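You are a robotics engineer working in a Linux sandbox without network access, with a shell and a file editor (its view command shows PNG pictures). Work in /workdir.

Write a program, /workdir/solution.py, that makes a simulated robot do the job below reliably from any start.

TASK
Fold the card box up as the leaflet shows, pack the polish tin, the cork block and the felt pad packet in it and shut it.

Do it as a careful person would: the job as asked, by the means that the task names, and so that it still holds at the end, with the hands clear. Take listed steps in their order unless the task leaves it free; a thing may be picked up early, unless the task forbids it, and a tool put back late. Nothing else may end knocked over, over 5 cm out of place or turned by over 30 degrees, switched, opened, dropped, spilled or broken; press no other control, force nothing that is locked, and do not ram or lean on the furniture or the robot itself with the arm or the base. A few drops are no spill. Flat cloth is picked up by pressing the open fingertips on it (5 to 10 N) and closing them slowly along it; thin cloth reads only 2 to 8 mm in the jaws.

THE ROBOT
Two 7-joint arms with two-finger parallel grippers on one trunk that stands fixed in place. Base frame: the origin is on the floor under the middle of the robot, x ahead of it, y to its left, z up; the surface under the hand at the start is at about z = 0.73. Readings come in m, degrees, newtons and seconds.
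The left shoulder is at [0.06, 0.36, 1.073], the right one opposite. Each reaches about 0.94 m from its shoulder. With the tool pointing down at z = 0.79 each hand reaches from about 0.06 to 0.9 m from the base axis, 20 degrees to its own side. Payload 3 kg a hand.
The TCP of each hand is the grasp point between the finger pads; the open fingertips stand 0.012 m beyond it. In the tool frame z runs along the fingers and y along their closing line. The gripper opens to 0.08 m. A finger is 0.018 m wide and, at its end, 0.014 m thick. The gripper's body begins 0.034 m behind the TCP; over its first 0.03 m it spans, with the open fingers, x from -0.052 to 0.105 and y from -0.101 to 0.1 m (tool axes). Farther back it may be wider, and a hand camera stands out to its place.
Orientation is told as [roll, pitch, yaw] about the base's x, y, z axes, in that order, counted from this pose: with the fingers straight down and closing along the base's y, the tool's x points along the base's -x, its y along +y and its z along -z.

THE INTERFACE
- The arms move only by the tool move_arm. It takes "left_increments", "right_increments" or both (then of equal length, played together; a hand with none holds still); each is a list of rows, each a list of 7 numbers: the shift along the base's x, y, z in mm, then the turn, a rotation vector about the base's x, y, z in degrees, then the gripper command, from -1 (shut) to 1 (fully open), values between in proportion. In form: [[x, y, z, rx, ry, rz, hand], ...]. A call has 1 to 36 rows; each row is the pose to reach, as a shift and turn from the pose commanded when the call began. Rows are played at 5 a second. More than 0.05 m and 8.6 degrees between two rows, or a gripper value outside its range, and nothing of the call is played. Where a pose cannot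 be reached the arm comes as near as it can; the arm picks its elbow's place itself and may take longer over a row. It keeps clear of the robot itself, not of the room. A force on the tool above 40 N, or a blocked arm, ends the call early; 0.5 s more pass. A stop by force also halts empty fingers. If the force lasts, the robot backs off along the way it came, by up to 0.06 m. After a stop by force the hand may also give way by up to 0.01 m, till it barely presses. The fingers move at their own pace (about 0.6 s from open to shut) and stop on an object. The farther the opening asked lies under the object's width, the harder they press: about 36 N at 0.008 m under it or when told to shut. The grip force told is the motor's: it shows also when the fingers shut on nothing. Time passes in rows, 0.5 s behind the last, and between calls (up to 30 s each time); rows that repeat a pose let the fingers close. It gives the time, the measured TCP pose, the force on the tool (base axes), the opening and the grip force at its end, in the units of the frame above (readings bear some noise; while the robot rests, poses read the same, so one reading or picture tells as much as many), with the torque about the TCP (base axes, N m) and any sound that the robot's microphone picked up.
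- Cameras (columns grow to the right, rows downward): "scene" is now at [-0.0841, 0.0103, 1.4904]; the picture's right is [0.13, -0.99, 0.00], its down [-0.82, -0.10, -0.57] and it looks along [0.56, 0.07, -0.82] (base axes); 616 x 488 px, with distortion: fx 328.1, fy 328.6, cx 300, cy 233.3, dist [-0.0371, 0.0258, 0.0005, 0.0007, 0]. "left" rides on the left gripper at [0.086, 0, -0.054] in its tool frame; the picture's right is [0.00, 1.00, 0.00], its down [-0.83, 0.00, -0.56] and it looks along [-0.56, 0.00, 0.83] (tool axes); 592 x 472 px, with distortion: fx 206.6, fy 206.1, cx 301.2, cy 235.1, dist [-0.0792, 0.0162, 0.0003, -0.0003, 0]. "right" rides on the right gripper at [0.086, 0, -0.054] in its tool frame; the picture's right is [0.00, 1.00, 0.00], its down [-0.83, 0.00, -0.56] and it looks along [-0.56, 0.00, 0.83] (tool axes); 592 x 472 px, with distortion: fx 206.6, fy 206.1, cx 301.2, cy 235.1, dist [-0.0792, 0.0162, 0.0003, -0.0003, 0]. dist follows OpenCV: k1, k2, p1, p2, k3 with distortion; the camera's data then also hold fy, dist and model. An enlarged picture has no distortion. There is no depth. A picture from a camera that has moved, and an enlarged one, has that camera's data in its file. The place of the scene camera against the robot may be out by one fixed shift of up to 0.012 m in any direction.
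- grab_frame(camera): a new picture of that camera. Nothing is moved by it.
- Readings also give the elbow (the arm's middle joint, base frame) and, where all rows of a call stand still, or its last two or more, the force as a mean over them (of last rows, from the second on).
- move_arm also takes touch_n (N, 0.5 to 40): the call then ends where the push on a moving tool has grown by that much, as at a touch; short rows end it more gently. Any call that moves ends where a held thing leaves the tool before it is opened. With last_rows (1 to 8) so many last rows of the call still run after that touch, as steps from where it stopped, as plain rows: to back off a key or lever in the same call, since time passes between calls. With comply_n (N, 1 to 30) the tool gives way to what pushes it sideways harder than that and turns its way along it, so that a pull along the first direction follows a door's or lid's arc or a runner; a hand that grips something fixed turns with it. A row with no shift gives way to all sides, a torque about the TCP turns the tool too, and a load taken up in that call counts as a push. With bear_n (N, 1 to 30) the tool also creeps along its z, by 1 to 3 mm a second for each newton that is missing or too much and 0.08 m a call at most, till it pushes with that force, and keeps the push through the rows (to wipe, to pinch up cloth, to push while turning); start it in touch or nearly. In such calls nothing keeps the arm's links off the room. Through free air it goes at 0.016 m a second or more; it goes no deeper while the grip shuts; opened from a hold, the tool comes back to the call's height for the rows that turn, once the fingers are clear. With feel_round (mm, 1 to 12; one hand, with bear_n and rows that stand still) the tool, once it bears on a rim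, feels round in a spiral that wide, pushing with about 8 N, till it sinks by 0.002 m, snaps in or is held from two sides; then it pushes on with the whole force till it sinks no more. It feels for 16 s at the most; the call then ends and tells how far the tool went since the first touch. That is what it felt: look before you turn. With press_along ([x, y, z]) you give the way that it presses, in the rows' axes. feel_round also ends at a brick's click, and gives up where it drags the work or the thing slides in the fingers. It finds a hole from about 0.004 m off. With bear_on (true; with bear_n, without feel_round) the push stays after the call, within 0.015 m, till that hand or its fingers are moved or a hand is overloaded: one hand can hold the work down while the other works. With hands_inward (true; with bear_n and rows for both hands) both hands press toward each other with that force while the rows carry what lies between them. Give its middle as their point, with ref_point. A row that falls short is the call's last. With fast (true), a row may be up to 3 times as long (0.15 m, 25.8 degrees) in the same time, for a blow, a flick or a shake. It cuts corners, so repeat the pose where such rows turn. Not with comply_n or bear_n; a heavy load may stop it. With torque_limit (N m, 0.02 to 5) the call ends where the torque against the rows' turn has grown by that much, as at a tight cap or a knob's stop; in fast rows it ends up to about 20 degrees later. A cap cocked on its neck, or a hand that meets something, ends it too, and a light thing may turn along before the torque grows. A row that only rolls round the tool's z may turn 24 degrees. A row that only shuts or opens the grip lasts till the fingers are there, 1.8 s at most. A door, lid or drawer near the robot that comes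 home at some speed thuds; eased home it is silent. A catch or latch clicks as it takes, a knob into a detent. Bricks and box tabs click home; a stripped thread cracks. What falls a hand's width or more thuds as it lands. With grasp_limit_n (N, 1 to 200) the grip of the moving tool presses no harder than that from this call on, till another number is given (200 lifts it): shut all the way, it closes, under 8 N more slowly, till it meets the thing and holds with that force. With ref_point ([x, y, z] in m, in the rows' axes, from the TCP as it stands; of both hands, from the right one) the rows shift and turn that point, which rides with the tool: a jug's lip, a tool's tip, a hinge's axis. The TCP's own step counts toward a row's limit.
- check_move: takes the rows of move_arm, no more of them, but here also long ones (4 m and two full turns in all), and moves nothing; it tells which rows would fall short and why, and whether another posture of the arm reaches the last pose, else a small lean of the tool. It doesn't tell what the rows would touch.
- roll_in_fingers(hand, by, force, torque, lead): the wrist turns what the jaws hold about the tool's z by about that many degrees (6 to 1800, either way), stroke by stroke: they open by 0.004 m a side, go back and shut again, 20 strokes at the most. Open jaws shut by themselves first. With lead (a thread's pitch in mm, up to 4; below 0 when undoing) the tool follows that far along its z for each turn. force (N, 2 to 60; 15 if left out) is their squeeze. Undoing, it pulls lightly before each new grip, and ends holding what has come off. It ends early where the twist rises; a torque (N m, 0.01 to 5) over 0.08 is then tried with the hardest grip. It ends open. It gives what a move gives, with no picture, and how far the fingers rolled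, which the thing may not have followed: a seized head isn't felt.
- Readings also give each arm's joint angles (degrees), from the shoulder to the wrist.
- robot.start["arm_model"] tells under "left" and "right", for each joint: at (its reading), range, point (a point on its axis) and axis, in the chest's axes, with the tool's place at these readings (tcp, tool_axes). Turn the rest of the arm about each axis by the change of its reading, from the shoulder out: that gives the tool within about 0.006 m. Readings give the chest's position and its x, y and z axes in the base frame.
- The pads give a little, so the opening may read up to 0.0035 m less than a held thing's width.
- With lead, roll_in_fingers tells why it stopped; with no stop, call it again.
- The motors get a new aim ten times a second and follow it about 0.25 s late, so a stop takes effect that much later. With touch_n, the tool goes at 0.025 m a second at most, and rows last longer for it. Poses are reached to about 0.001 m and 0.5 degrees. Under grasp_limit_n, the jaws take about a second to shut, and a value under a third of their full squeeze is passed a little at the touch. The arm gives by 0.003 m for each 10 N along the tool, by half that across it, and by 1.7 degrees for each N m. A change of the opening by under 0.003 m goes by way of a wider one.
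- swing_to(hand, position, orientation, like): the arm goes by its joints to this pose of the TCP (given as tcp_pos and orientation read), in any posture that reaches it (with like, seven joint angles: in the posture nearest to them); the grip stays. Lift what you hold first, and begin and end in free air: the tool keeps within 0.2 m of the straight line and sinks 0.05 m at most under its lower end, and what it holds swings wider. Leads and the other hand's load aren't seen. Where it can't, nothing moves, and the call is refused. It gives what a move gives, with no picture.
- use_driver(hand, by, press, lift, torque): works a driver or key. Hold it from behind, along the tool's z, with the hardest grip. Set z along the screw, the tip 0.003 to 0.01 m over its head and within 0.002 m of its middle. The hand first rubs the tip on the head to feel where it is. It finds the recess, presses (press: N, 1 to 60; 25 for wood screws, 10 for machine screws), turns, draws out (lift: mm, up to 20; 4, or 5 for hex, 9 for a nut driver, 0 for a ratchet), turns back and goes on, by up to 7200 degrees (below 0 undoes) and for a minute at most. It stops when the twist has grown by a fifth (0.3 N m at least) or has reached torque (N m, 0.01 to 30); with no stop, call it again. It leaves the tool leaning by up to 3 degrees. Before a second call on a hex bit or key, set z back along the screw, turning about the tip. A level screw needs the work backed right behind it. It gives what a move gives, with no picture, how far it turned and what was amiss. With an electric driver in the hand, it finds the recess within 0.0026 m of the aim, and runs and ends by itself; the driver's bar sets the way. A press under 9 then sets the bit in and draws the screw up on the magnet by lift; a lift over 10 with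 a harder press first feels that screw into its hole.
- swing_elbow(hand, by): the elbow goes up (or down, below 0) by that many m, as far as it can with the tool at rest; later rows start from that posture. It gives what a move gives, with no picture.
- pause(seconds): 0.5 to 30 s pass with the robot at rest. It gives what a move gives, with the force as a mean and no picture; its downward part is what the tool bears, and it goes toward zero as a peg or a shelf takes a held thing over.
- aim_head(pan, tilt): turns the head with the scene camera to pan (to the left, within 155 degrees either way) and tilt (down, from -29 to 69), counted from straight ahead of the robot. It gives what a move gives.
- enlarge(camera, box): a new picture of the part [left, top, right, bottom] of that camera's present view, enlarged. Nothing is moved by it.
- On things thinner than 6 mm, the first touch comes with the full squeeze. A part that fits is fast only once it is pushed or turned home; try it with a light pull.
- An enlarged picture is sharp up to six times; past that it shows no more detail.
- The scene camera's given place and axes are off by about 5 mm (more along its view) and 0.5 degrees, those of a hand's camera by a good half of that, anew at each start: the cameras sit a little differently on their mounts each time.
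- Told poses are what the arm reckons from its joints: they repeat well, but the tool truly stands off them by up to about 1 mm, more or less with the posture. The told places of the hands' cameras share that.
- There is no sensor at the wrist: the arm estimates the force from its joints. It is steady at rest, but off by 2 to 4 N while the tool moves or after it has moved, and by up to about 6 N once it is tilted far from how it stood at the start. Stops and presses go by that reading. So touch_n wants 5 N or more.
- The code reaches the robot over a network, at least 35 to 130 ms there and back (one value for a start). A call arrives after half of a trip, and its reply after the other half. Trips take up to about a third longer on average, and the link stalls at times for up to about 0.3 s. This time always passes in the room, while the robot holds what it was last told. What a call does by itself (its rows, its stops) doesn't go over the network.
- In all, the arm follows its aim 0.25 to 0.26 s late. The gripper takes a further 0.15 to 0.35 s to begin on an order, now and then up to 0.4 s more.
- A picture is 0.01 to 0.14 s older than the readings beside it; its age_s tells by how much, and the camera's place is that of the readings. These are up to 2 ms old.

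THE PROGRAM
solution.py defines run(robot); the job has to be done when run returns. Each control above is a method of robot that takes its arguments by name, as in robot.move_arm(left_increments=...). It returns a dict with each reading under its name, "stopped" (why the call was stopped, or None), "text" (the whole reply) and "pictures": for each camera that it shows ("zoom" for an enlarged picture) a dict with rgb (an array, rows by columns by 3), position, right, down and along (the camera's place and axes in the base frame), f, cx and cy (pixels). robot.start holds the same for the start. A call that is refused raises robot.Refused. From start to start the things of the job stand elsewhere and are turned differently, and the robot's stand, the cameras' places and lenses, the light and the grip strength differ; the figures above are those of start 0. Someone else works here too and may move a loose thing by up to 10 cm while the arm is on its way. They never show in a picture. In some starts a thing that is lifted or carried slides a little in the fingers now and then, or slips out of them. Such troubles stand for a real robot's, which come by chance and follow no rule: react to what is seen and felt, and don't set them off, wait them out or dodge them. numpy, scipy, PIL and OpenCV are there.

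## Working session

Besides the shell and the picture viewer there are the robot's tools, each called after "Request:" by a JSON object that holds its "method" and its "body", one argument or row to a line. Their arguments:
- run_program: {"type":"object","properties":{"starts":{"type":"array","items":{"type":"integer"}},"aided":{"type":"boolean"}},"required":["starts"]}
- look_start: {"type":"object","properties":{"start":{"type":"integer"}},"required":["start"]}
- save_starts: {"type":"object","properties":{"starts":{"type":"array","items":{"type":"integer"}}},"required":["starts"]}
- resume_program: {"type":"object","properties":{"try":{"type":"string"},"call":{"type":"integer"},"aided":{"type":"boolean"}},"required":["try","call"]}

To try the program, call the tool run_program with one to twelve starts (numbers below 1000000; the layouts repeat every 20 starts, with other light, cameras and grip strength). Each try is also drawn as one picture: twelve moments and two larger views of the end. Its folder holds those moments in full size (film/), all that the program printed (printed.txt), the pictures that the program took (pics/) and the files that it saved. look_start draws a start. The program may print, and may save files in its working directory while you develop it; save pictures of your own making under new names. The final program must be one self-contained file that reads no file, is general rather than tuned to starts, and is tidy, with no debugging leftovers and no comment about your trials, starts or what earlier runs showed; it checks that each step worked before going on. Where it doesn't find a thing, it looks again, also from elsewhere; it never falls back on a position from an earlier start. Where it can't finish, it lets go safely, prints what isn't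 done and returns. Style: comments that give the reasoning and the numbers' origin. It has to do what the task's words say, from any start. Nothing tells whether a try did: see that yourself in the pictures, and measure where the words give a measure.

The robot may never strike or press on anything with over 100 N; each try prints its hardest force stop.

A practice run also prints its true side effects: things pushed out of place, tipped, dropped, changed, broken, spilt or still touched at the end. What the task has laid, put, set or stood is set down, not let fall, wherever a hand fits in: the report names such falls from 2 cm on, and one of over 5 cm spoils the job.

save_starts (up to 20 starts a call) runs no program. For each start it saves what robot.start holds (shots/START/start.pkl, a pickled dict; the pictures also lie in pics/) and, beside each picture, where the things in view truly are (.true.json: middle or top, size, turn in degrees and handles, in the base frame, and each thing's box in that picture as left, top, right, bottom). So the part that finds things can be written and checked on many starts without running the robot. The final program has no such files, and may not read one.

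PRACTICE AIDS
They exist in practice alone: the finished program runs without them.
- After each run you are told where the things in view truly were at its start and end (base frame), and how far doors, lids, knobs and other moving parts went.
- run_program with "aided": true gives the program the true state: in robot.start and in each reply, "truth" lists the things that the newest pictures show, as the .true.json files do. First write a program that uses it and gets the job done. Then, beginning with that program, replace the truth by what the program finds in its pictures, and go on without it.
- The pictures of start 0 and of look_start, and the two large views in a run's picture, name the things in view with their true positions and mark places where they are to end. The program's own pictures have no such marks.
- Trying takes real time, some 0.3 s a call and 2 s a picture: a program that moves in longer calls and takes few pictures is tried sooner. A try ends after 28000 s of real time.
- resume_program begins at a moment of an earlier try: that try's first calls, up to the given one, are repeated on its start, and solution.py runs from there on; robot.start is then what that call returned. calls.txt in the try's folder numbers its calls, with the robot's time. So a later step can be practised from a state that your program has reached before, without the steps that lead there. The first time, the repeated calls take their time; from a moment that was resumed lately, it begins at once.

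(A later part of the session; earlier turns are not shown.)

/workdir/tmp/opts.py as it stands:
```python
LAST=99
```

```bash
cd /workdir && wc -l dev/p*.py && cat dev/mk.sh dev/d.sh
```

```text
  393 dev/p1.py
  342 dev/p2.py
  160 dev/p3.py
  424 dev/p4.py
  501 dev/p5.py
 1820 total
#!/bin/bash
# mk.sh [extra files]: parts + extras -> solution.py
cd /workdir; cat dev/p[0-9].py "$@" > solution.py; python3 -m py_compile solution.py
#!/bin/bash
# d.sh [last stage] [run folder, first stage]: dev build, optionally to resume
cd /workdir
python3 - "$@" <<'P'
import sys,pickle,zlib,base64,glob
a=sys.argv[1:]; out='LAST=%s\n'%(a[0] if a else 99)
if len(a)>1:
    d=glob.glob('runs/'+a[1]+'*')[0]; st=pickle.load(open(f'{d}/state{a[2]}.pkl','rb')); print('resume',d,'call',st['n'])
    out+='RESUME=%r\n'%base64.b64encode(zlib.compress(pickle.dumps((int(a[2]),st))))
open('tmp/opts.py','w').write(out)
P
dev/mk.sh dev/shim.py dev/wrap.py tmp/opts.py
```

```bash
cd /workdir && cat dev/p1.py dev/p2.py
```

```text
"""Fold a flat card blank into a box, pack three things in it and shut it.

Lengths are in mm, angles in degrees and forces in N. Folding is written in the box's own
frame: the origin is on the table under the middle of the base, v points to the lid, u
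across it away from the robot, z up. If the lid lies to the right, that frame is a mirror
image and the hands swap their parts.

Every step looks with the hand cameras, acts, looks again and is repeated if it did not take.
"""
import contextlib
import itertools
import re

import cv2
import numpy as np
from scipy.spatial import cKDTree
from scipy.spatial.transform import Rotation


class Trouble(Exception):
    """A move or a step went wrong; the step may be tried again."""


class GiveUp(Exception):
    """The job cannot be finished."""


# ---------------------------------------------------------------------------- geometry

TABLE_Z = 730.0                  # as given; each hand feels its own exact figure later
U, V, Z = np.eye(3)
DOWN = np.diag([-1.0, 1, -1])    # the tool's axes at roll = pitch = yaw = 0


def sin(angle):
    return np.sin(np.radians(angle))


def cos(angle):
    return np.cos(np.radians(angle))


def vec(*numbers):
    return np.array(numbers, float)


def turn(rotation_vector):
    return cv2.Rodrigues(np.radians(np.asarray(rotation_vector, float)))[0]


def rotation_between(first, second):
    return Rotation.from_matrix(second @ first.T).as_rotvec(degrees=True)


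def yaw_of(tool):
    return np.degrees(np.arctan2(-tool[0, 1], tool[1, 1]))


def attitude(yaw=0, lean=0):
    """Tool axes: turned about the vertical by yaw, then its top leaning toward +v."""
    return turn(-lean * U) @ turn(yaw * Z) @ DOWN


class Frame:
    """A frame on the table, with u turned by yaw from the base's x; mirror = -1 flips v."""

    def __init__(self, x=0, y=0, yaw=0, mirror=1):
        self.x, self.y, self.yaw, self.mirror = x, y, yaw, mirror
        self.origin = vec(x, y, TABLE_Z)
        self.flip = np.diag([1.0, mirror, 1])
        self.axes = turn(yaw * Z) @ self.flip

    def to_base(self, points):
        return np.asarray(points) @ self.axes.T + self.origin

    def from_base(self, points):
        return (np.asarray(points) - self.origin) @ self.axes

    def moved(self, dx, dy, dyaw):
        return Frame(self.x + dx, self.y + dy, self.yaw + dyaw, self.mirror)


ROOM = Frame()


# ---------------------------------------------------------------------------- the robot

TIP = 12.3         # how far the fingertips stand beyond the TCP
TIP_CORNERS = np.array([[x, y, TIP] for x in (-9, 9) for y in (-14, 14)])    # fingers shut
STIFFNESS = 3.3    # N/mm: the arm gives 3 mm to 10 N
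OPEN = 80


def skin(xs, ys, zs, spacing=7):
    """Points on the faces of a block."""
    grid = np.stack(np.meshgrid(*[np.linspace(a, b, int((b - a) / spacing) + 2)
                                  for a, b in (xs, ys, zs)], indexing='ij'), -1)
    outside = np.ones(grid.shape[:3], bool)
    outside[1:-1, 1:-1, 1:-1] = False
    return grid[outside]


def hand_shape():
    """One finger and the rest of the hand as points in tool axes (given sizes and pictures)."""
    root = skin((-10.5, 10.5), (0, 26), (-36, -6))
    root[:, 1] *= np.interp(root[:, 2], [-24, -6], [1, 14 / 26])
    palm = skin((-31, 31), (-102, 102), (-112, -36), 9)
    palm[:, 0] *= np.interp(palm[:, 2], [-112, -60, -36], [1, 0.9, 0.7])
    camera = skin((-16, 16), (-16, 16), (-16, 16)) @ turn(34 * V) + [88, 0, -68]
    wrist = [[47 * cos(a), 47 * sin(a), z] for a in range(0, 360, 15) for z in range(-300, -110, 15)]
    return (np.vstack([skin((-9, 9), (0, 14), (-6, TIP)), root]),
            np.vstack([palm, camera, wrist, skin((30, 80), (-6, 6), (-105, -75)),
                       skin((-52, -30), (-16, 16), (-86, -44))]))


FINGER, HAND_BODY = hand_shape()


def on_tips(tool, point, toward=None):
    """The TCP position that puts the shut fingers' lowest edge at point.

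    Of that edge, the middle counts, or the foremost part in the direction toward.
    """
    corners = TIP_CORNERS @ tool.T
    lowest = corners[corners[:, 2] < corners[:, 2].min() + 1.5]
    spot = vec(*lowest.mean(0)[:2], corners[:, 2].min())
    if toward is not None:
        spot += toward * ((lowest @ toward).max() - spot @ toward)
    return point - spot


def hand_points(position, axes, opening):
    finger = FINGER + opening / 2 * V
    return np.vstack([finger, finger * [1, -1, 1], HAND_BODY]) @ axes.T + position


class Arm:
    """Kinematics and rough shape of one arm, in the base frame."""

    def __init__(self, name, start):
        model = start['arm_model'][name]
        chest, axes = 1000 * np.array(start['chest position']), np.array(start['chest axes'])
        self.side = 1 if name == 'left' else -1
        self.rest, self.range = np.array(model['at']), np.array(model['range'])
        self.points = 1000 * np.array(model['point']) @ axes + chest
        self.axes = np.array(model['axis']) @ axes
        self.tcp = 1000 * np.array(model['tcp']) @ axes + chest
        self.tool = (np.array(model['tool_axes']) @ axes).T

    def forward(self, joints):
        """The tool's position and axes, and a point and the direction of each joint's axis."""
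        rotation, shift, points, axes = np.eye(3), np.zeros(3), [], []
        for point, axis, change in zip(self.points, self.axes, joints - self.rest):
            points.append(rotation @ point + shift)
            axes.append(rotation @ axis)
            step = turn(axes[-1] * change)
            rotation, shift = step @ rotation, step @ (shift - points[-1]) + points[-1]
        return rotation @ self.tcp + shift, rotation @ self.tool, np.array(points), np.array(axes)

    def solve(self, position, tool, swivel):
        """Elbow-up joint angles with the third joint at swivel, or None if there are none."""
        way = position - self.points[0]
        heading = -self.side * np.degrees(np.arctan2(way[1], way[0]))
        yaw = self.side * yaw_of(tool)
        joints = vec(heading - swivel, 30, swivel, 110, 0, 40, yaw + heading)
        free = [0, 1, 3, 4, 5, 6]
        for _ in range(40):
            tcp, now, points, axes = self.forward(joints)
            error = np.r_[(position - tcp) / 1000, np.radians(rotation_between(now, tool))]
            if abs(error).max() < 5e-4:
                middle = self.range[6].mean()
                joints[6] = (joints[6] - middle + 180) % 360 + middle - 180
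                return joints if self.slack(joints) > 0 else None
            jacobian = np.vstack([np.cross(axes, tcp - points).T / 1000, axes.T])[:, free]
            step = np.linalg.solve(jacobian.T @ jacobian + 1e-4 * np.eye(6), jacobian.T @ error)
            joints[free] += np.degrees(step) * min(1, 0.3 / abs(step).max())
        return None

    def slack(self, joints):
        return min((joints - self.range[:, 0]).min(), (self.range[:, 1] - joints).min())

    def balls(self, joints):
        """Rows of x, y, z, radius that cover the arm from the shoulder to the wrist."""
        _, tool, p, a = self.forward(joints)
        upper = a[2] * np.sign(a[2] @ (p[2] - p[1]))
        fore = a[4] * np.sign(a[4] @ (p[4] - p[3]))
        inner = -self.side * a[5]    # the forearm passes the wrist on its inner side
        links = [(p[1] - 60 * a[1], p[1] + 60 * a[1], 60),
                 (p[2] - 220 * upper, p[2] - 70 * upper, 60),
                 (p[3] - 60 * a[3], p[3] + 60 * a[3], 62),
                 (p[4] - 310 * fore, p[4] - 210 * fore, 60),
                 (p[4] - 200 * fore + 70 * inner, p[4] - 50 * fore + 85 * inner, 38),
                 (p[4] - 10 * inner, p[4] + 80 * inner, 52),
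                 (p[6] - 160 * tool[:, 2], p[6] - 25 * tool[:, 2], 46)]
        return np.vstack([np.c_[np.linspace(one, other, 5), np.full(5, radius)]
                          for one, other, radius in links])


class Hand:
    """One hand. Poses are (position, tool axes[, opening]) in the frame it works in."""

    def __init__(self, bot, name):
        self.bot, self.name = bot, name
        self.arm = Arm(name, bot.robot.start)
        self.frame = ROOM
        self.table_error = 0.0         # the height at which this hand feels the table
        self.mount = np.zeros(6)       # shift and turn of its camera from the told place
        self.card_colour = None        # the card as its camera shows it
        self.zero = np.zeros(3)        # the force reading in free air
        self.opening = min(OPEN, self.width)
        self.sync()

    def reading(self, name):
        return np.array(self.bot.reply[f'{self.name}_{name}'], float)

    @property
    def width(self):
        return 1000 * float(self.reading('grip_width'))

    @property
    def joints(self):
        return self.reading('joint angles')

    @property
    def force(self):
        return (self.reading('ft_force') - self.zero) @ self.frame.axes

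    @property
    def position(self):
        return self.frame.from_base(self.measured()[0]) - self.table_error * Z

    @property
    def aim(self):
        """The commanded pose."""
        position, tool = self.target
        return (self.frame.from_base(position) - self.table_error * Z,
                self.frame.axes.T @ tool @ self.frame.flip)

    def measured(self):
        tool = Rotation.from_euler('xyz', self.reading('orientation'), degrees=True).as_matrix()
        return 1000 * self.reading('tcp_pos'), tool @ DOWN

    def in_base(self, pose):
        return (self.frame.to_base(pose[0]) + self.table_error * Z,
                self.frame.axes @ pose[1] @ self.frame.flip)

    def points(self):
        return hand_points(*self.measured(), self.width)

    def sync(self):
        self.target = self.measured()

    def tare(self):
        """In free air: count forces, and further moves, from what is read now."""
        self.zero = self.reading('ft_force')
        self.sync()

    def go(self, *poses, **options):
        return self.bot.move({self: poses}, **options)

    def shift(self, *shifts, **options):
        position, tool = self.aim
        return self.go(*[(position + shift, tool) for shift in shifts], **options)

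    def grip(self, opening, **options):
        """Five rows: the fingers take up to 0.75 s to begin and 0.6 s to travel."""
        return self.go(*[(*self.aim, opening)] * 5, **options)

    def rise(self, height, **options):
        position, tool = self.aim
        if position[2] < height - 1:
            self.go((vec(*position[:2], height), tool), **options)

    def swing(self, pose, swivel=0):
        """Go through free air by the joints, so that the posture is known at the end.

        Rows let the elbow drift until the forearms meet or a joint runs out.
        """
        position, tool = self.in_base(pose)
        orientation = Rotation.from_matrix(tool @ DOWN).as_euler('xyz', degrees=True)
        for change in (0, -15, 15, -30, 30):
            joints = self.arm.solve(position, tool, swivel + change)
            if joints is not None:
                with contextlib.suppress(Trouble):
                    self.bot.call('swing_to', hand=self.name, position=(position / 1000).tolist(),
                                  orientation=orientation.tolist(), like=joints.tolist())
                    break
        else:
            raise Trouble(f'the {self.name} hand finds no way to {position.round()}')
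        self.sync()
        if np.linalg.norm(self.target[0] - position) > 8:
            raise Trouble(f'the {self.name} arm stopped on its way: {self.bot.reply["stopped"]}')

    def feel_level(self, level, depth):
        """Touch down on a surface that should be at level, and note this hand's error of height."""
        self.tare()
        if not self.shift(-depth * Z, step=2, touch_n=6):
            sole = (TIP_CORNERS @ self.aim[1].T)[:, 2].min()
            error = self.table_error + self.position[2] + sole - level + 0.06 * self.force[2]
            if abs(error) < 2:    # told poses are true to about 1; else it met something else
                self.table_error = error

    def bear(self, load):
        """Correct the aim until the force on the tool is load."""
        for _ in range(3):
            missing = load - self.force
            if abs(missing).max() < 3.5:
                break
            self.shift(np.clip(-missing / STIFFNESS, -6, 6), step=3)


class Bot:
    """The robot: turns paths into rows and keeps the newest readings."""

    def __init__(self, robot):
        self.robot, self.reply = robot, robot.start
        self.clicks = 0    # heard so far
        self.left, self.right = Hand(self, 'left'), Hand(self, 'right')
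        self.hands = (self.left, self.right)

    def other(self, hand):
        return self.right if hand is self.left else self.left

    def call(self, control, **arguments):
        try:
            self.reply = getattr(self.robot, control)(**arguments)
        except self.robot.Refused as refusal:
            raise Trouble(f'{control} was refused: {refusal}') from None
        self.clicks += sum(line.count('click') for line in self.reply['text'].splitlines() if 'heard' in line)
        if self.reply['stopped']:    # this ends the other hand's push too
            for hand in self.hands:
                hand.sync()
        return self.reply

    def wait(self, seconds):
        self.call('pause', seconds=seconds)

    def move(self, paths, step=30, carry=False, **options):
        """Take the hands through their poses together, by at most step mm and 7 degrees a row.

        Returns False if a touch that was asked for ended the move.
        """
        rows = {hand: [(*hand.target, hand.opening)] for hand in paths}
        for poses in zip(*paths.values()):
            legs = []
            for hand, pose in zip(paths, poses):
                start, tool, opening = rows[hand][-1]
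                end, end_tool = hand.in_base(pose)
                legs.append((start, end - start, tool, rotation_between(tool, end_tool),
                             pose[2] if len(pose) > 2 else opening))
            count = max(max(np.linalg.norm(leg[1]) / step, np.linalg.norm(leg[3]) / 7) for leg in legs)
            count = max(1, int(np.ceil(count - 1e-6)))
            for hand, (start, shift, tool, rotation, opening) in zip(paths, legs):
                rows[hand] += [(start + part * shift, turn(part * rotation) @ tool, opening)
                               for part in np.arange(1, count + 1) / count]
        self.keep_hands_apart(rows)
        for first in range(1, len(rows[next(iter(rows))]), 36):
            if not self.play({hand: rows[hand][first:first + 36] for hand in rows}, carry, options):
                return False
        return True

    def play(self, rows, carry, options, spare=2):
        aims = {hand: hand.target for hand in self.hands}
        increments = {f'{hand.name}_increments': [
            [*(position - aims[hand][0]).tolist(), *rotation_between(aims[hand][1], tool).tolist(),
             float(opening / 40 - 1)] for position, tool, opening in rows[hand]] for hand in rows}
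< truncated lines 367-450 >
...8)
        place, axes = self.camera()
        position, tool = self.hand.measured()
        for side in (1, -1):
            self.paint(mask, ((FINGER + self.hand.width / 2 * V) * [1, side, 1]) @ tool.T + position)
        mask[int(self.centre[1] + 0.66 * self.focal[1]):] = 1    # the palm begins 34 degrees down
        other = bot.other(self.hand)
        balls = np.vstack([self.hand.arm.balls(self.hand.joints)[:-5], other.arm.balls(other.joints)])
        others = other.points()[::3]
        ring = np.array([[cos(a), sin(a)] for a in range(0, 360, 30)])
        for *middle, radius in np.vstack([balls + [0, 0, 0, 12], np.c_[others, np.full(len(others), 13)]]):
            way = middle - place
            far = np.linalg.norm(way)
            if way @ axes[:, 2] > max(0.35 * far, radius):
                across = np.linalg.svd(way[None])[2][1:]
                self.paint(mask, middle + ring @ across * radius * far / np.sqrt(far ** 2 - radius ** 2))
        mask[[0, -1]] = mask[:, [0, -1]] = 1
        return cv2.dilate(mask, np.ones((7, 7), np.uint8))

    def tints(self):
        """Log ratios red/blue and red/green, and the brightness, each against the card's."""
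        ratio = (self.rgb + 3) / (self.hand.card_colour + 3)
        return np.log(ratio[..., 0] / ratio[..., 2]), np.log(ratio[..., 0] / ratio[..., 1]), ratio.mean(-1)

    def table(self):
        """Pixels of the bare table: grey and about half as bright as the card."""
        red_blue, red_green, brightness = self.tints()
        return (brightness < 0.72) & (abs(red_blue + 0.3) < 0.3) & (abs(red_green + 0.08) < 0.14)

    def paper(self):
        red_blue, red_green, brightness = self.tints()
        return (brightness > 0.8) & (abs(red_blue + 0.4) < 0.2) & (abs(red_green + 0.14) < 0.12)

    def glare(self):
        red_blue, _, brightness = self.tints()
        return (brightness > 0.85) & (red_blue < -0.25)

    def card(self):
        """Pixels of the card's colour, lit or shaded."""
        return self.tan


CELL = 5    # of the map of the table
MAP = np.stack(np.meshgrid(np.arange(150.0, 1050, CELL), np.arange(-850.0, 900, CELL), [TABLE_Z],
                           indexing='ij'), -1)[:, :, 0]


def table_map(views, test, height=0):
    """For each cell the share of the views that see it in which test holds, and if any does."""
    votes, seen = np.zeros((2, *MAP.shape[:2]), np.float32)
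    for view in views:
        pixels = view.project(MAP + height * Z)
        clear = view.sample(view.clear, pixels) > 0.99
        votes += clear * view.sample(test(view), pixels)
        seen += clear
    return votes / np.maximum(seen, 1), seen > 0


# ---------------------------------------------------------------------------- the box

# Sizes of the blank, measured in pictures of it. The card is 3 thick and bends about its middle.
CARD = 3.0
SIDE_U, WALL_V, LID_V, FLAP_V, WING_U = 86.5, 91.6, 139.6, 312.5, 82.0
EAR_V, WALL_HEIGHT = 88.3, 48.0
RIM_V, RIM_Z = -88.0, 53.0    # the top of the rolled front wall
# A crease that is held for 4 s keeps about 58 % of its angle, so it is folded well past its aim.
SET_TIME, KEPT = 4, 0.58


def panels():
    """Name: (parent, point of the crease, its axis, outline when flat); parents come first."""
    def both(*half):
        return list(half) + [(-u, v) for u, v in reversed(half)]

    table = {'base': (None, (0, WALL_V), -U, both((SIDE_U, -WALL_V), (SIDE_U, WALL_V))),
             'front wall': ('base', (0, -WALL_V), -U, both((88, -WALL_V), (88, -139.7))),
             'wall top': ('front wall', (0, -139.7), -U, both((86, -139.7), (86, -146.5))),
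             'inner wall': ('wall top', (0, -146.5), -U, both((84, -146.5), (81, -192.5))),
             'back wall': (None, (0, WALL_V), U, both((87, WALL_V), (87, LID_V))),
             'lid': ('back wall', (0, LID_V), U, both((WING_U, LID_V), (WING_U, FLAP_V))),
             'flap': ('lid', (0, FLAP_V), U, both((77, FLAP_V), (65.5, 352)))}
    for s, name in ((1, 'far'), (-1, 'near')):
        for part, parent, crease, axis, outline in (
                ('side', 'base', (SIDE_U, 0), -s * V,
                 [(SIDE_U, -EAR_V), (135, -EAR_V), (135, EAR_V), (SIDE_U, EAR_V)]),
                ('front ear', name + ' side', (0, -EAR_V), -U,
                 [(89.5, -EAR_V), (89.5, -148.5), (122, -148.5), (132.5, -128), (132.5, -EAR_V)]),
                ('back ear', name + ' side', (0, EAR_V), U,
                 [(89.5, EAR_V), (89.5, 142.5), (122, 142.5), (132.5, 123), (132.5, EAR_V)]),
                ('wing', 'lid', (WING_U, 0), -s * V,
                 [(WING_U, 145), (90, 146.5), (98.5, 152), (106.5, 161), (114.5, 173.5), (122, 189),
                  (122, 290), (WING_U, 304)]),
                ('tab', 'inner wall', (0, -192.5), -U,
                 [(31, -192.5), (31, -195.5), (64, -195.5), (64, -192.5)])):
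            table[f'{name} {part}'] = (parent, (s * crease[0], crease[1]), axis,
                                       [(s * u, v) for u, v in outline])
    return {name: (parent, vec(*crease, CARD / 2), axis, np.c_[outline, np.zeros(len(outline))])
            for name, (parent, crease, axis, outline) in table.items()}


PANELS = panels()


def rim_samples(spacing=5):
    """Points round every panel, away from its corners: panel number, place, direction."""
    rows = []
    for number, (_, _, _, outline) in enumerate(PANELS.values()):
        for one, other in zip(outline, np.roll(outline, -1, 0)):
            length = np.linalg.norm(other - one)
            count = int((length - 4) / spacing)
            for along in length / 2 + spacing * (np.arange(count) - (count - 1) / 2):
                rows.append((number, one + (other - one) * along / length, (other - one) / length))
    return [np.array(column) for column in zip(*rows)]


RIM_PANEL, RIM_POINT, RIM_WAY = rim_samples()


class Box:
    """Where the box is and how far each panel is folded.

    The base and the back wall both count from the table: either may rise about their crease.
    """

    def __init__(self, frame, angles=None):
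        self.frame, self.angles = frame, dict.fromkeys(PANELS, 0.0) | (angles or {})

    def changed(self, angles):
        return Box(self.frame, self.angles | angles)

    def placings(self):
        """For each panel the rotation and shift from the flat blank to the base frame."""
        placed = {None: (self.frame.axes, self.frame.origin)}
        for name, (parent, crease, axis, _) in PANELS.items():
            rotation, shift = placed[parent]
            fold = turn(axis * self.angles[name])
            placed[name] = (rotation @ fold, rotation @ (crease - fold @ crease) + shift)
        return [np.array(column) for column in zip(*[placed[name] for name in PANELS])]

    def place(self, panel, points):
        rotations, shifts = self.placings()
        return np.einsum('nij,nj->ni', rotations[panel], points) + shifts[panel]

    def points(self):
        """Points all over the panels."""
        clouds = []
        for (_, _, _, outline), rotation, shift in zip(PANELS.values(), *self.placings()):
            low, high = outline.min(0), outline.max(0)
            clouds.append(skin((low[0], high[0]), (low[1], high[1]), (0, CARD)) @ rotation.T + shift)
        return np.vstack(clouds)

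    def drawing(self, view):
        """For each pixel the number, from 1, of the highest panel that it shows."""
        faces = []
        for (_, _, _, outline), rotation, shift in zip(PANELS.values(), *self.placings()):
            # Edges bend in the wide lens, so they are drawn in pieces.
            rim = np.linspace(outline, np.roll(outline, -1, 0), 6, axis=1).reshape(-1, 3)
            faces.append((rim + vec(0, CARD / 2, CARD)[:, None, None] * Z) @ rotation.T + shift)
        numbers = np.zeros(view.clear.shape, np.uint8)
        for number in sorted(range(len(faces)), key=lambda one: faces[one][..., 2].mean()):
            for pixels in view.project(faces[number]):
                cv2.fillPoly(numbers, [np.int32(np.round(8 * pixels))], number + 1, shift=3)
        return numbers

    def silhouette(self, view):
        return np.uint8(self.drawing(view) > 0)

    def edges(self, view, reach):
        """Find the card's outline within reach mm of where this model has it.

        Returns panel number and place of each sample, its normal in the picture and the pixel found.
        """
        mask = self.silhouette(view)
        under, over, ahead = [view.project(self.place(RIM_PANEL, RIM_POINT + shift))
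                              for shift in (0, CARD * Z, RIM_WAY)]
        way = ahead - under
        scale = np.linalg.norm(way, axis=1, keepdims=True) + 1e-6
        normal = way[:, ::-1] * [1, -1] / scale
        probe = view.sample(mask, (under + over)[:, None] / 2 + normal[:, None] * vec(-4, 4)[:, None])
        normal *= np.where(probe[:, 1:] > probe[:, :1], -1, 1)
        top = ((over - under) * normal).sum(1) > 0    # which face's rim is the outer one
        pixel = np.where(top[:, None], over, under)
        across = pixel[:, None] + normal[:, None] * vec(-4, -2, 2, 4)[:, None]
        keep = (np.all(view.sample(mask, across).round() == [1, 1, 0, 0], 1)
                & np.all(view.sample(view.clear, across) > 0.99, 1) & (scale[:, 0] > 0.2))
        panel, point = RIM_PANEL[keep], (RIM_POINT + top[:, None] * CARD * Z)[keep]
        pixel, normal = pixel[keep], normal[keep]
        if not len(panel):
            return panel, point, normal, pixel
        depth = np.linalg.norm(self.place(panel, point) - view.told_place, axis=1)
        span = np.clip(reach * view.focal[0] / depth, 2, 30)
        steps = np.arange(-33, 33.1, 0.5)
        line = pixel[:, None] + normal[:, None] * steps[:, None]
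        along = normal[:, None, ::-1] * [1, -1]
        profile = np.mean([view.sample(view.warmth, line + k * along) for k in (-1, 0, 1)], 0)
        drop = (profile[:, :-4] - profile[:, 4:]) * (view.sample(view.clear, line)[:, 2:-2] > 0.99)
        steps, rows = steps[2:-2], np.arange(len(panel))
        # A crease or a shadow is a step too, but only the outline has no card behind it.
        bare = view.sample(view.card(), line + 3 * normal[:, None])[:, 2:-2] < 0.5
        best = np.argmax(drop * bare * (abs(steps) <= span[:, None]), 1).clip(3, len(steps) - 4)
        near = best[:, None] + np.arange(-3, 4)
        weight = np.maximum(drop[rows[:, None], near] - 0.5 * drop[rows, best, None], 0) + 1e-6
        offset = (weight * steps[near]).sum(1) / weight.sum(1)
        good = (drop[rows, best] > 12) & bare[rows, best] & (abs(offset) <= span)
        return panel[good], point[good], normal[good], (pixel + normal * offset[:, None])[good]

    def fitted(self, views, names=(), reaches=(14, 8, 4, 2.5), calibrate=False):
        """This box moved, and the named panels turned, so that its outline fits the views.

        With calibrate, the cameras' places on the hands are fitted as well.
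        """
        hands = [hand for hand in views[0].hand.bot.hands if calibrate]
        # How far each unknown may be off: the cameras by about 3 mm and 0.3 degrees.
        spread = np.r_[20, 20, 5, np.full(len(names), 6), np.tile([3, 3, 3, 0.3, 0.3, 0.3], len(hands))]
        unknown = np.zeros(len(spread))

        def model(x):
            turned = {name: self.angles[name] + change for name, change in zip(names, x[3:])}
            return Box(self.frame.moved(*x[:3]), self.angles | turned)

        def mounts(x):
            return dict(zip(hands, x[3 + len(names):].reshape(-1, 6)))

        def misses(x, found):
            box = model(x)
            return np.concatenate([
                ((view.project(box.place(panel, point), mounts(x).get(view.hand)) - pixel) * normal).sum(1)
                for view, (panel, point, normal, pixel) in zip(views, found)])

        for reach in reaches:
            found = [model(unknown).edges(view, reach) for view in views]
            for _ in range(3):
                miss = misses(unknown, found)
                slope = np.array([misses(unknown + 0.01 * step, found) - miss
                                  for step in np.eye(len(unknown))]).T / 0.01
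                weight = 1 / (1 + (miss / max(0.6, reach / 4)) ** 2)
                normal = slope.T * weight @ slope + np.diag(spread ** -2.0)
                unknown -= np.linalg.solve(normal, slope.T * weight @ miss + unknown / spread ** 2)
            for hand, mount in mounts(unknown).items():
                hand.mount = mount.copy()
        box = model(unknown)
        box.support = int((abs(misses(unknown, found)) < 1).sum())    # samples that agree
        return box

    def overlap(self, views):
        """The share of this model's pixels that show card, or something in the box."""
        return np.concatenate([(view.card() | packet_colour(view) | tin_colour(view))
                               [view.clear & (self.drawing(view) > 0)] for view in views]).mean()

    def mismatch(self, views):
        """The number of pixels that speak against this model.

        Those in which card is where it has none, or the reverse, and those that are not of
        their panel's shade: an upright panel is about a quarter darker than a level one.
        """
        count = 0
        for view in views:
            numbers, card = self.drawing(view), view.card()
            count += ((numbers > 0) != card)[view.clear].sum()
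            both = (numbers > 0) & card & view.clear
            numbers, shade = numbers[both], np.log(view.rgb[both, 1] + 3)
            usual = np.bincount(numbers, shade) / np.maximum(1, np.bincount(numbers))
            count += np.minimum(1, ((shade - usual[numbers]) / 0.25) ** 2).sum()
        return count


def find_box(views, angles=None, mirrors=(1, -1)):
    """The box, flat or folded by angles, or None.

    Its shape is tried in every direction on maps of the card's colour, one for each 20 of height.
    """
    points = Box(ROOM, angles).points() - ROOM.origin
    levels, half = 20 * np.round(points[:, 2] / 20), 76    # cells: the blank reaches 360 from its middle
    maps = {}
    for level in set(levels):
        card, seen = table_map(views, View.card, level)
        maps[level] = cv2.copyMakeBorder(np.float32((2 * card - 1) * seen), *[half] * 4, cv2.BORDER_CONSTANT)
    bins, best = CELL * np.arange(-half - 0.5, half + 1), (-np.inf,)
    for mirror in mirrors:
        for yaw in range(-90, 90, 3):
            turned, score = points @ Frame(0, 0, yaw, mirror).axes.T, 0
            for level, evidence in maps.items():
                shape = np.histogram2d(*turned[levels == level, :2].T, [bins, bins])[0]
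                score += cv2.matchTemplate(evidence, np.float32(shape / len(points)), cv2.TM_CCORR)
            best = max(best, (score.max(), *MAP.reshape(-1, 3)[score.argmax(), :2], yaw, mirror))
    return Box(Frame(*best[1:]), angles).fitted(views) if best[0] > 0.6 else None
```

```bash
cd /workdir && sed -n 360,393p dev/p1.py; sed -n 1,62p dev/p2.py; cat dev/p3.py
```

```text
        return True

    def play(self, rows, carry, options, spare=2):
        aims = {hand: hand.target for hand in self.hands}
        increments = {f'{hand.name}_increments': [
            [*(position - aims[hand][0]).tolist(), *rotation_between(aims[hand][1], tool).tolist(),
             float(opening / 40 - 1)] for position, tool, opening in rows[hand]] for hand in rows}
        reply = self.call('move_arm', **increments, **options)
        stop, short = reply['stopped'] or '', 'out of reach' in reply['text']
        for hand in rows:
            hand.opening = rows[hand][-1][2]
            hand.target = hand.measured() if stop or short else rows[hand][-1][:2]
        # Card that slides in the jaws passes for a lost thing, and a fingertip on card may give
        # a brief jolt. Go on from there, unless the hand had to back off from a lasting force.
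        row = re.search(r'row (\d+)', stop)
        jolt = 'its limit' in stop and not re.search('other arm|outside', stop) and not options
        if row and spare and (jolt or 'left the tool' in stop and not carry):
            rest = {hand: rows[hand][max(0, int(row[1]) - 2):] for hand in rows}
            if all(np.linalg.norm(rest[hand][0][0] - hand.target[0]) < 25 for hand in rows):
                for hand in set(aims) - set(rows):
                    self.play({hand: [(*aims[hand], hand.opening)]}, carry, {}, 0)
                return self.play(rest, carry, options, spare - 1)
        if short or (stop and 'touch_n' not in options):
            raise Trouble(stop or 'a pose was out of reach')
        return not stop

    def keep_hands_apart(self, rows):
        """The robot keeps its arms apart by itself, but not the hands."""
        count = len(rows[next(iter(rows))])
        for row in range(count - 1, 0, -2):
            one, other = [hand_points(*rows[hand][row]) if hand in rows else hand.points()
                          for hand in self.hands]
            if cKDTree(one).query(other, distance_upper_bound=5)[0].min() < 3:
                raise Trouble('the hands would meet')


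# ---------------------------------------------------------------------------- pictures

class View:
    """One picture of a hand camera, without the parts that show the robot."""

    def __init__(self, hand, picture=None):
        if picture is None:
            picture = hand.bot.robot.grab_frame(camera=hand.name)['pictures'][hand.name]
        self.hand = hand
        self.rgb = cv2.GaussianBlur(picture['rgb'].astype(np.float32), (0, 0), 0.7)
        self.told_place = 1000 * np.array(picture['position'])
        self.told_axes = np.array([picture['right'], picture['down'], picture['along']]).T
        self.focal = vec(picture['f'], picture.get('fy', picture['f']))
        self.centre = vec(picture['cx'], picture['cy'])
        self.lens = np.array(picture.get('dist', np.zeros(5)), float)
        # Red less blue is about 85 on card and under 25 on the table, paper and robot.
        self.warmth = self.rgb[..., 0] - self.rgb[..., 2]
        self.clear = self.robot_mask() == 0
        red, green, blue = np.moveaxis(self.rgb + 3, -1, 0)
        self.tan = (self.warmth > 0.105 * (red + green + blue)) & (red > green) & (red > 50)

    def camera(self, mount=None):
        mount = self.hand.mount if mount is None else mount
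        return self.told_place + self.told_axes @ mount[:3], self.told_axes @ turn(mount[3:])

    def project(self, points, mount=None):
        """Pixels of base-frame points; what is beside or behind the camera lands far outside."""
        place, axes = self.camera(mount)
        seen = (points - place) @ axes
        flat = seen[..., :2] / np.maximum(seen[..., 2:], 1)
        x, y = flat[..., 0], flat[..., 1]
        square = np.minimum(x * x + y * y, 4.5)    # the picture's corners lie within this
        k1, k2, p1, p2 = self.lens[:4]
        gain = 1 + k1 * square + k2 * square ** 2
        skew = np.stack([2 * p1 * x * y + p2 * (square + 2 * x * x),
                         2 * p2 * x * y + p1 * (square + 2 * y * y)], -1)
        bent = flat * gain[..., None] + np.clip(skew, -0.01, 0.01)
        return np.clip(bent * self.focal + self.centre, -5000, 5000)

    def in_front(self, points):
        way = points - self.told_place
        return way @ self.told_axes[:, 2] > 0.35 * np.linalg.norm(way, axis=-1)

    def sample(self, image, pixels):
        """Values of an image of this view at a table of pixels; 0 outside the picture."""
        return cv2.remap(np.asarray(image, np.float32), np.float32(pixels), None, cv2.INTER_LINEAR)

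    def paint(self, mask, points):
        """Fill the outline of a convex body."""
        if len(points):
            hull = cv2.convexHull(np.int32(np.round(8 * self.project(points))))
            cv2.fillConvexPoly(mask, hull, 1, shift=3)

    def robot_mask(self):
        bot, mask = self.hand.bot, np.zeros(self.warmth.shape, np.uint8)
        place, axes = self.camera()
        position, tool = self.hand.measured()
        for side in (1, -1):
            self.paint(mask, ((FINGER + self.hand.width / 2 * V) * [1, side, 1]) @ tool.T + position)
        mask[int(self.centre[1] + 0.66 * self.focal[1]):] = 1    # the palm begins 34 degrees down


# ---------------------------------------------------------------------------- things and room

class Thing:
    """One of the things to pack, lying flat; yaw is that of its long side."""

    def __init__(self, name, size, colour, spot):
        self.name, self.size, self.colour = name, vec(*size), colour
        self.spot = vec(*spot)    # its u, v in the box
        self.round = size[0] == size[1]
        self.radius = size[0] / 2 if self.round else np.hypot(*size[:2]) / 2
        self.frame = None

    def width(self, tool):
        """Between the fingers of a tool whose axes are given in the thing's frame."""
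        return self.size[int(abs(tool[1, 1]) > 0.7)]

    def corners(self, frame):
        """Of what shows its colour; the side of the tin mirrors the dark table."""
        if self.round:
            points = [(cos(a) / 2, sin(a) / 2, z) for a in range(0, 360, 20) for z in (0.8, 1)]
        else:
            points = [(x, y, z) for x in (-0.5, 0.5) for y in (-0.5, 0.5) for z in (0, 1)]
        return frame.to_base(points * self.size)

    def points(self, frame=None):
        points = skin(*zip(self.size * [-0.5, -0.5, 0], self.size * [0.5, 0.5, 1]), 5)
        if self.round:
            points[:, :2] /= np.maximum(1, np.linalg.norm(points[:, :2], axis=1) / self.radius)[:, None]
        return (frame or self.frame).to_base(points)

    def find(self, views, known, near=None):
        """Look for a patch of the right colour and size that has only table or card round it.

        known are the points of other bodies, which are left out of the pictures.
        """
        rows, columns = np.mgrid[-13:14, -13:14]
        away = CELL * np.hypot(rows, columns)
        disc, ring = [np.float32(part / part.sum()) for part in (away < 22, abs(away - 56) < 8)]
        # Near a known place, or anywhere within the arms' reach.
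        middle, radius = (vec(350, 0), 730) if near is None else (near[:2], 150)
        within, found = np.linalg.norm(MAP[..., :2] - middle, axis=2) < radius, []
        for view in views:
            taken = np.zeros(view.clear.shape, np.uint8)
            for points in known:
                view.paint(taken, points[view.in_front(points)])
            # Glare can wash all colour out of a top; near a known place, white will do as well.
            own = (self.colour(view) | closed(view.glare() & (near is not None))) & (taken == 0)
            pixels = view.project(MAP + 15 * Z)
            foreign = (~(view.table() | view.card()) | own) & (taken == 0)
            inside, outside, seen = [cv2.filter2D(view.sample(image & view.clear, pixels), -1, kernel)
                                     for image, kernel in ((own, disc), (foreign, ring), (True, ring))]
            score = (inside - 1.5 * outside / (seen + 1e-3)) * (seen > 0.5) * within
            for _ in range(3):
                if score.max() < 0.55:
                    break
                guess = MAP.reshape(-1, 3)[score.argmax()]
                cover, frame = self.fit(view, own, guess)
                if cover > 0.3:    # of two good views the nearer one is the better
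                    far = np.linalg.norm(guess - view.told_place)
                    found.append((score.max() + cover - far / 1000, frame))
                score[np.linalg.norm(MAP - guess, axis=2) < 60] = 0
        if found:
            best = max(found, key=lambda one: one[0])[1]
            self.frame = Frame(best.x, best.y, 0 if self.round else (best.yaw + 90) % 180 - 90)
        return bool(found)

    def fit(self, view, own, guess):
        """Shift and turn the thing until its outline covers the pixels of its own colour best."""
        gain = (2.0 * own - 1) * view.clear

        def cover(pose):
            mask = np.zeros(gain.shape, np.uint8)
            view.paint(mask, self.corners(Frame(*pose)))
            return gain[mask > 0].mean() if mask.any() else -1

        pose = max((vec(*guess[:2], yaw) for yaw in range(-90, 90, 15)), key=cover)
        for step in (6, 6, 3, 3, 1.5, 1.5):
            for way in np.eye(3)[:2 if self.round else 3]:
                # The best fit is a plateau where the patch is a little small: take its middle.
                tries = pose + step * np.arange(-2, 3)[:, None] * way
                covers = np.array([cover(one) for one in tries])
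                pose = tries[covers > covers.max() - 0.015].mean(0)
        return cover(pose), Frame(*pose)


def closed(mask, size=7):
    """Fill in print and highlights."""
    return cv2.morphologyEx(np.uint8(mask), cv2.MORPH_CLOSE, np.ones((size, size), np.uint8)) > 0


# Each threshold lies about halfway between the thing's tint and that of the table or the card.
def cork_colour(view):
    red_blue, red_green, brightness = view.tints()
    return closed((red_blue + 2 * red_green > 0.17) & (brightness > 0.12), 3)


def glossy_colours(view):
    """The pixels of the blue packet and of the green tin. White print and glare go with the nearer."""
    red_blue, red_green, brightness = view.tints()
    green_blue, lit = red_blue - red_green, view.clear & (brightness > 0.15)
    seeds = [cv2.morphologyEx(np.uint8(seed & lit), cv2.MORPH_OPEN, np.ones((2, 2), np.uint8)) for seed in
             ((red_blue < -0.7) & (green_blue < -0.42), (red_green < -0.3) & (green_blue > -0.3))]
    blue, green = [cv2.distanceTransform(1 - seed, cv2.DIST_L2, 3) for seed in seeds]
    # The table's brightness varies with its sheen from 0.35 to 0.62.
    around = cv2.medianBlur(np.uint8(100 * brightness.clip(0.5, 0.62)), 121) / 100
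    white = (red_blue < -0.25) & (brightness > 1.2 * around) & (np.minimum(blue, green) < 45)
    return closed((blue == 0) | white & (blue < green)), closed((green == 0) | white & (green < blue))


def packet_colour(view):
    return glossy_colours(view)[0]


def tin_colour(view):
    return glossy_colours(view)[1]


def learn_colours(views, box):
    """Note the card's colour in each camera, from pixels that are not overexposed."""
    for hand in {view.hand for view in views}:
        pixels = np.vstack([view.rgb[(cv2.erode(box.silhouette(view), np.ones((7, 7))) > 0) & view.clear]
                            for view in views if view.hand is hand])
        sound = pixels[pixels[:, 0] <= max(245, np.percentile(pixels[:, 0], 15))]
        tint = np.median(sound / sound[:, 2:], axis=0)
        hand.card_colour = np.float32(tint * np.median(pixels[:, 2]))


def find_leaflet(views):
    """Points on the leaflet, a tent 420 wide, 265 high and 193 deep that stands behind the work."""
    paper, _ = table_map(views, lambda view: closed(view.paper(), 25))
    paper[abs(MAP[..., 1]) > 550] = 0    # farther out it would be out of the arms' way
    count, labels, stats, _ = cv2.connectedComponentsWithStats(np.uint8(paper > 0.6))
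    if count < 2 or stats[1:, cv2.CC_STAT_AREA].max() * CELL ** 2 < 10000:
        return None
    cells = MAP[labels == 1 + stats[1:, cv2.CC_STAT_AREA].argmax()]

    # Only its foot is mapped truly: the near border along which most cells lie.
    def foot(yaw):
        local = Frame(yaw=yaw).from_base(cells)
        return local[local[:, 0] < np.percentile(local[:, 0], 0.5) + 2 * CELL]

    yaw = max(range(-50, 51), key=lambda angle: len(foot(angle)))
    edge = foot(yaw)
    missing = max(420 - np.ptp(edge[:, 1]), 10)    # an end that is hidden may be either
    along = np.arange(edge[:, 1].min() - missing, edge[:, 1].max() + missing, 8)
    depth = np.r_[np.arange(0, 135, 3.0), np.arange(135, 193, 2.0)]
    height = np.interp(depth, [0, 135, 193], [0, 265, 0])
    points = [(edge[:, 0].min() - CELL / 2 + u, v, z) for u, z in zip(depth, height) for v in along]
    return Frame(yaw=yaw).to_base(points)


def find_wall(views):
    """The y of the wall to the left: where the table's brightness steps up all along."""
    brightness, seen = table_map(views, lambda view: np.log(view.tints()[2]))
    band, ys = abs(MAP[:, 0, 0] - 600) < 130, MAP[0, :, 1]
    steps = (brightness[band, 4:] - brightness[band, :-4]) * seen[band, 4:] * seen[band, :-4]
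    steps = np.percentile(steps, 30, axis=0) * (ys[2:-2] > 480)
    return ys[2:-2][steps.argmax()] if steps.max() > 0.1 else ys[-1]
```

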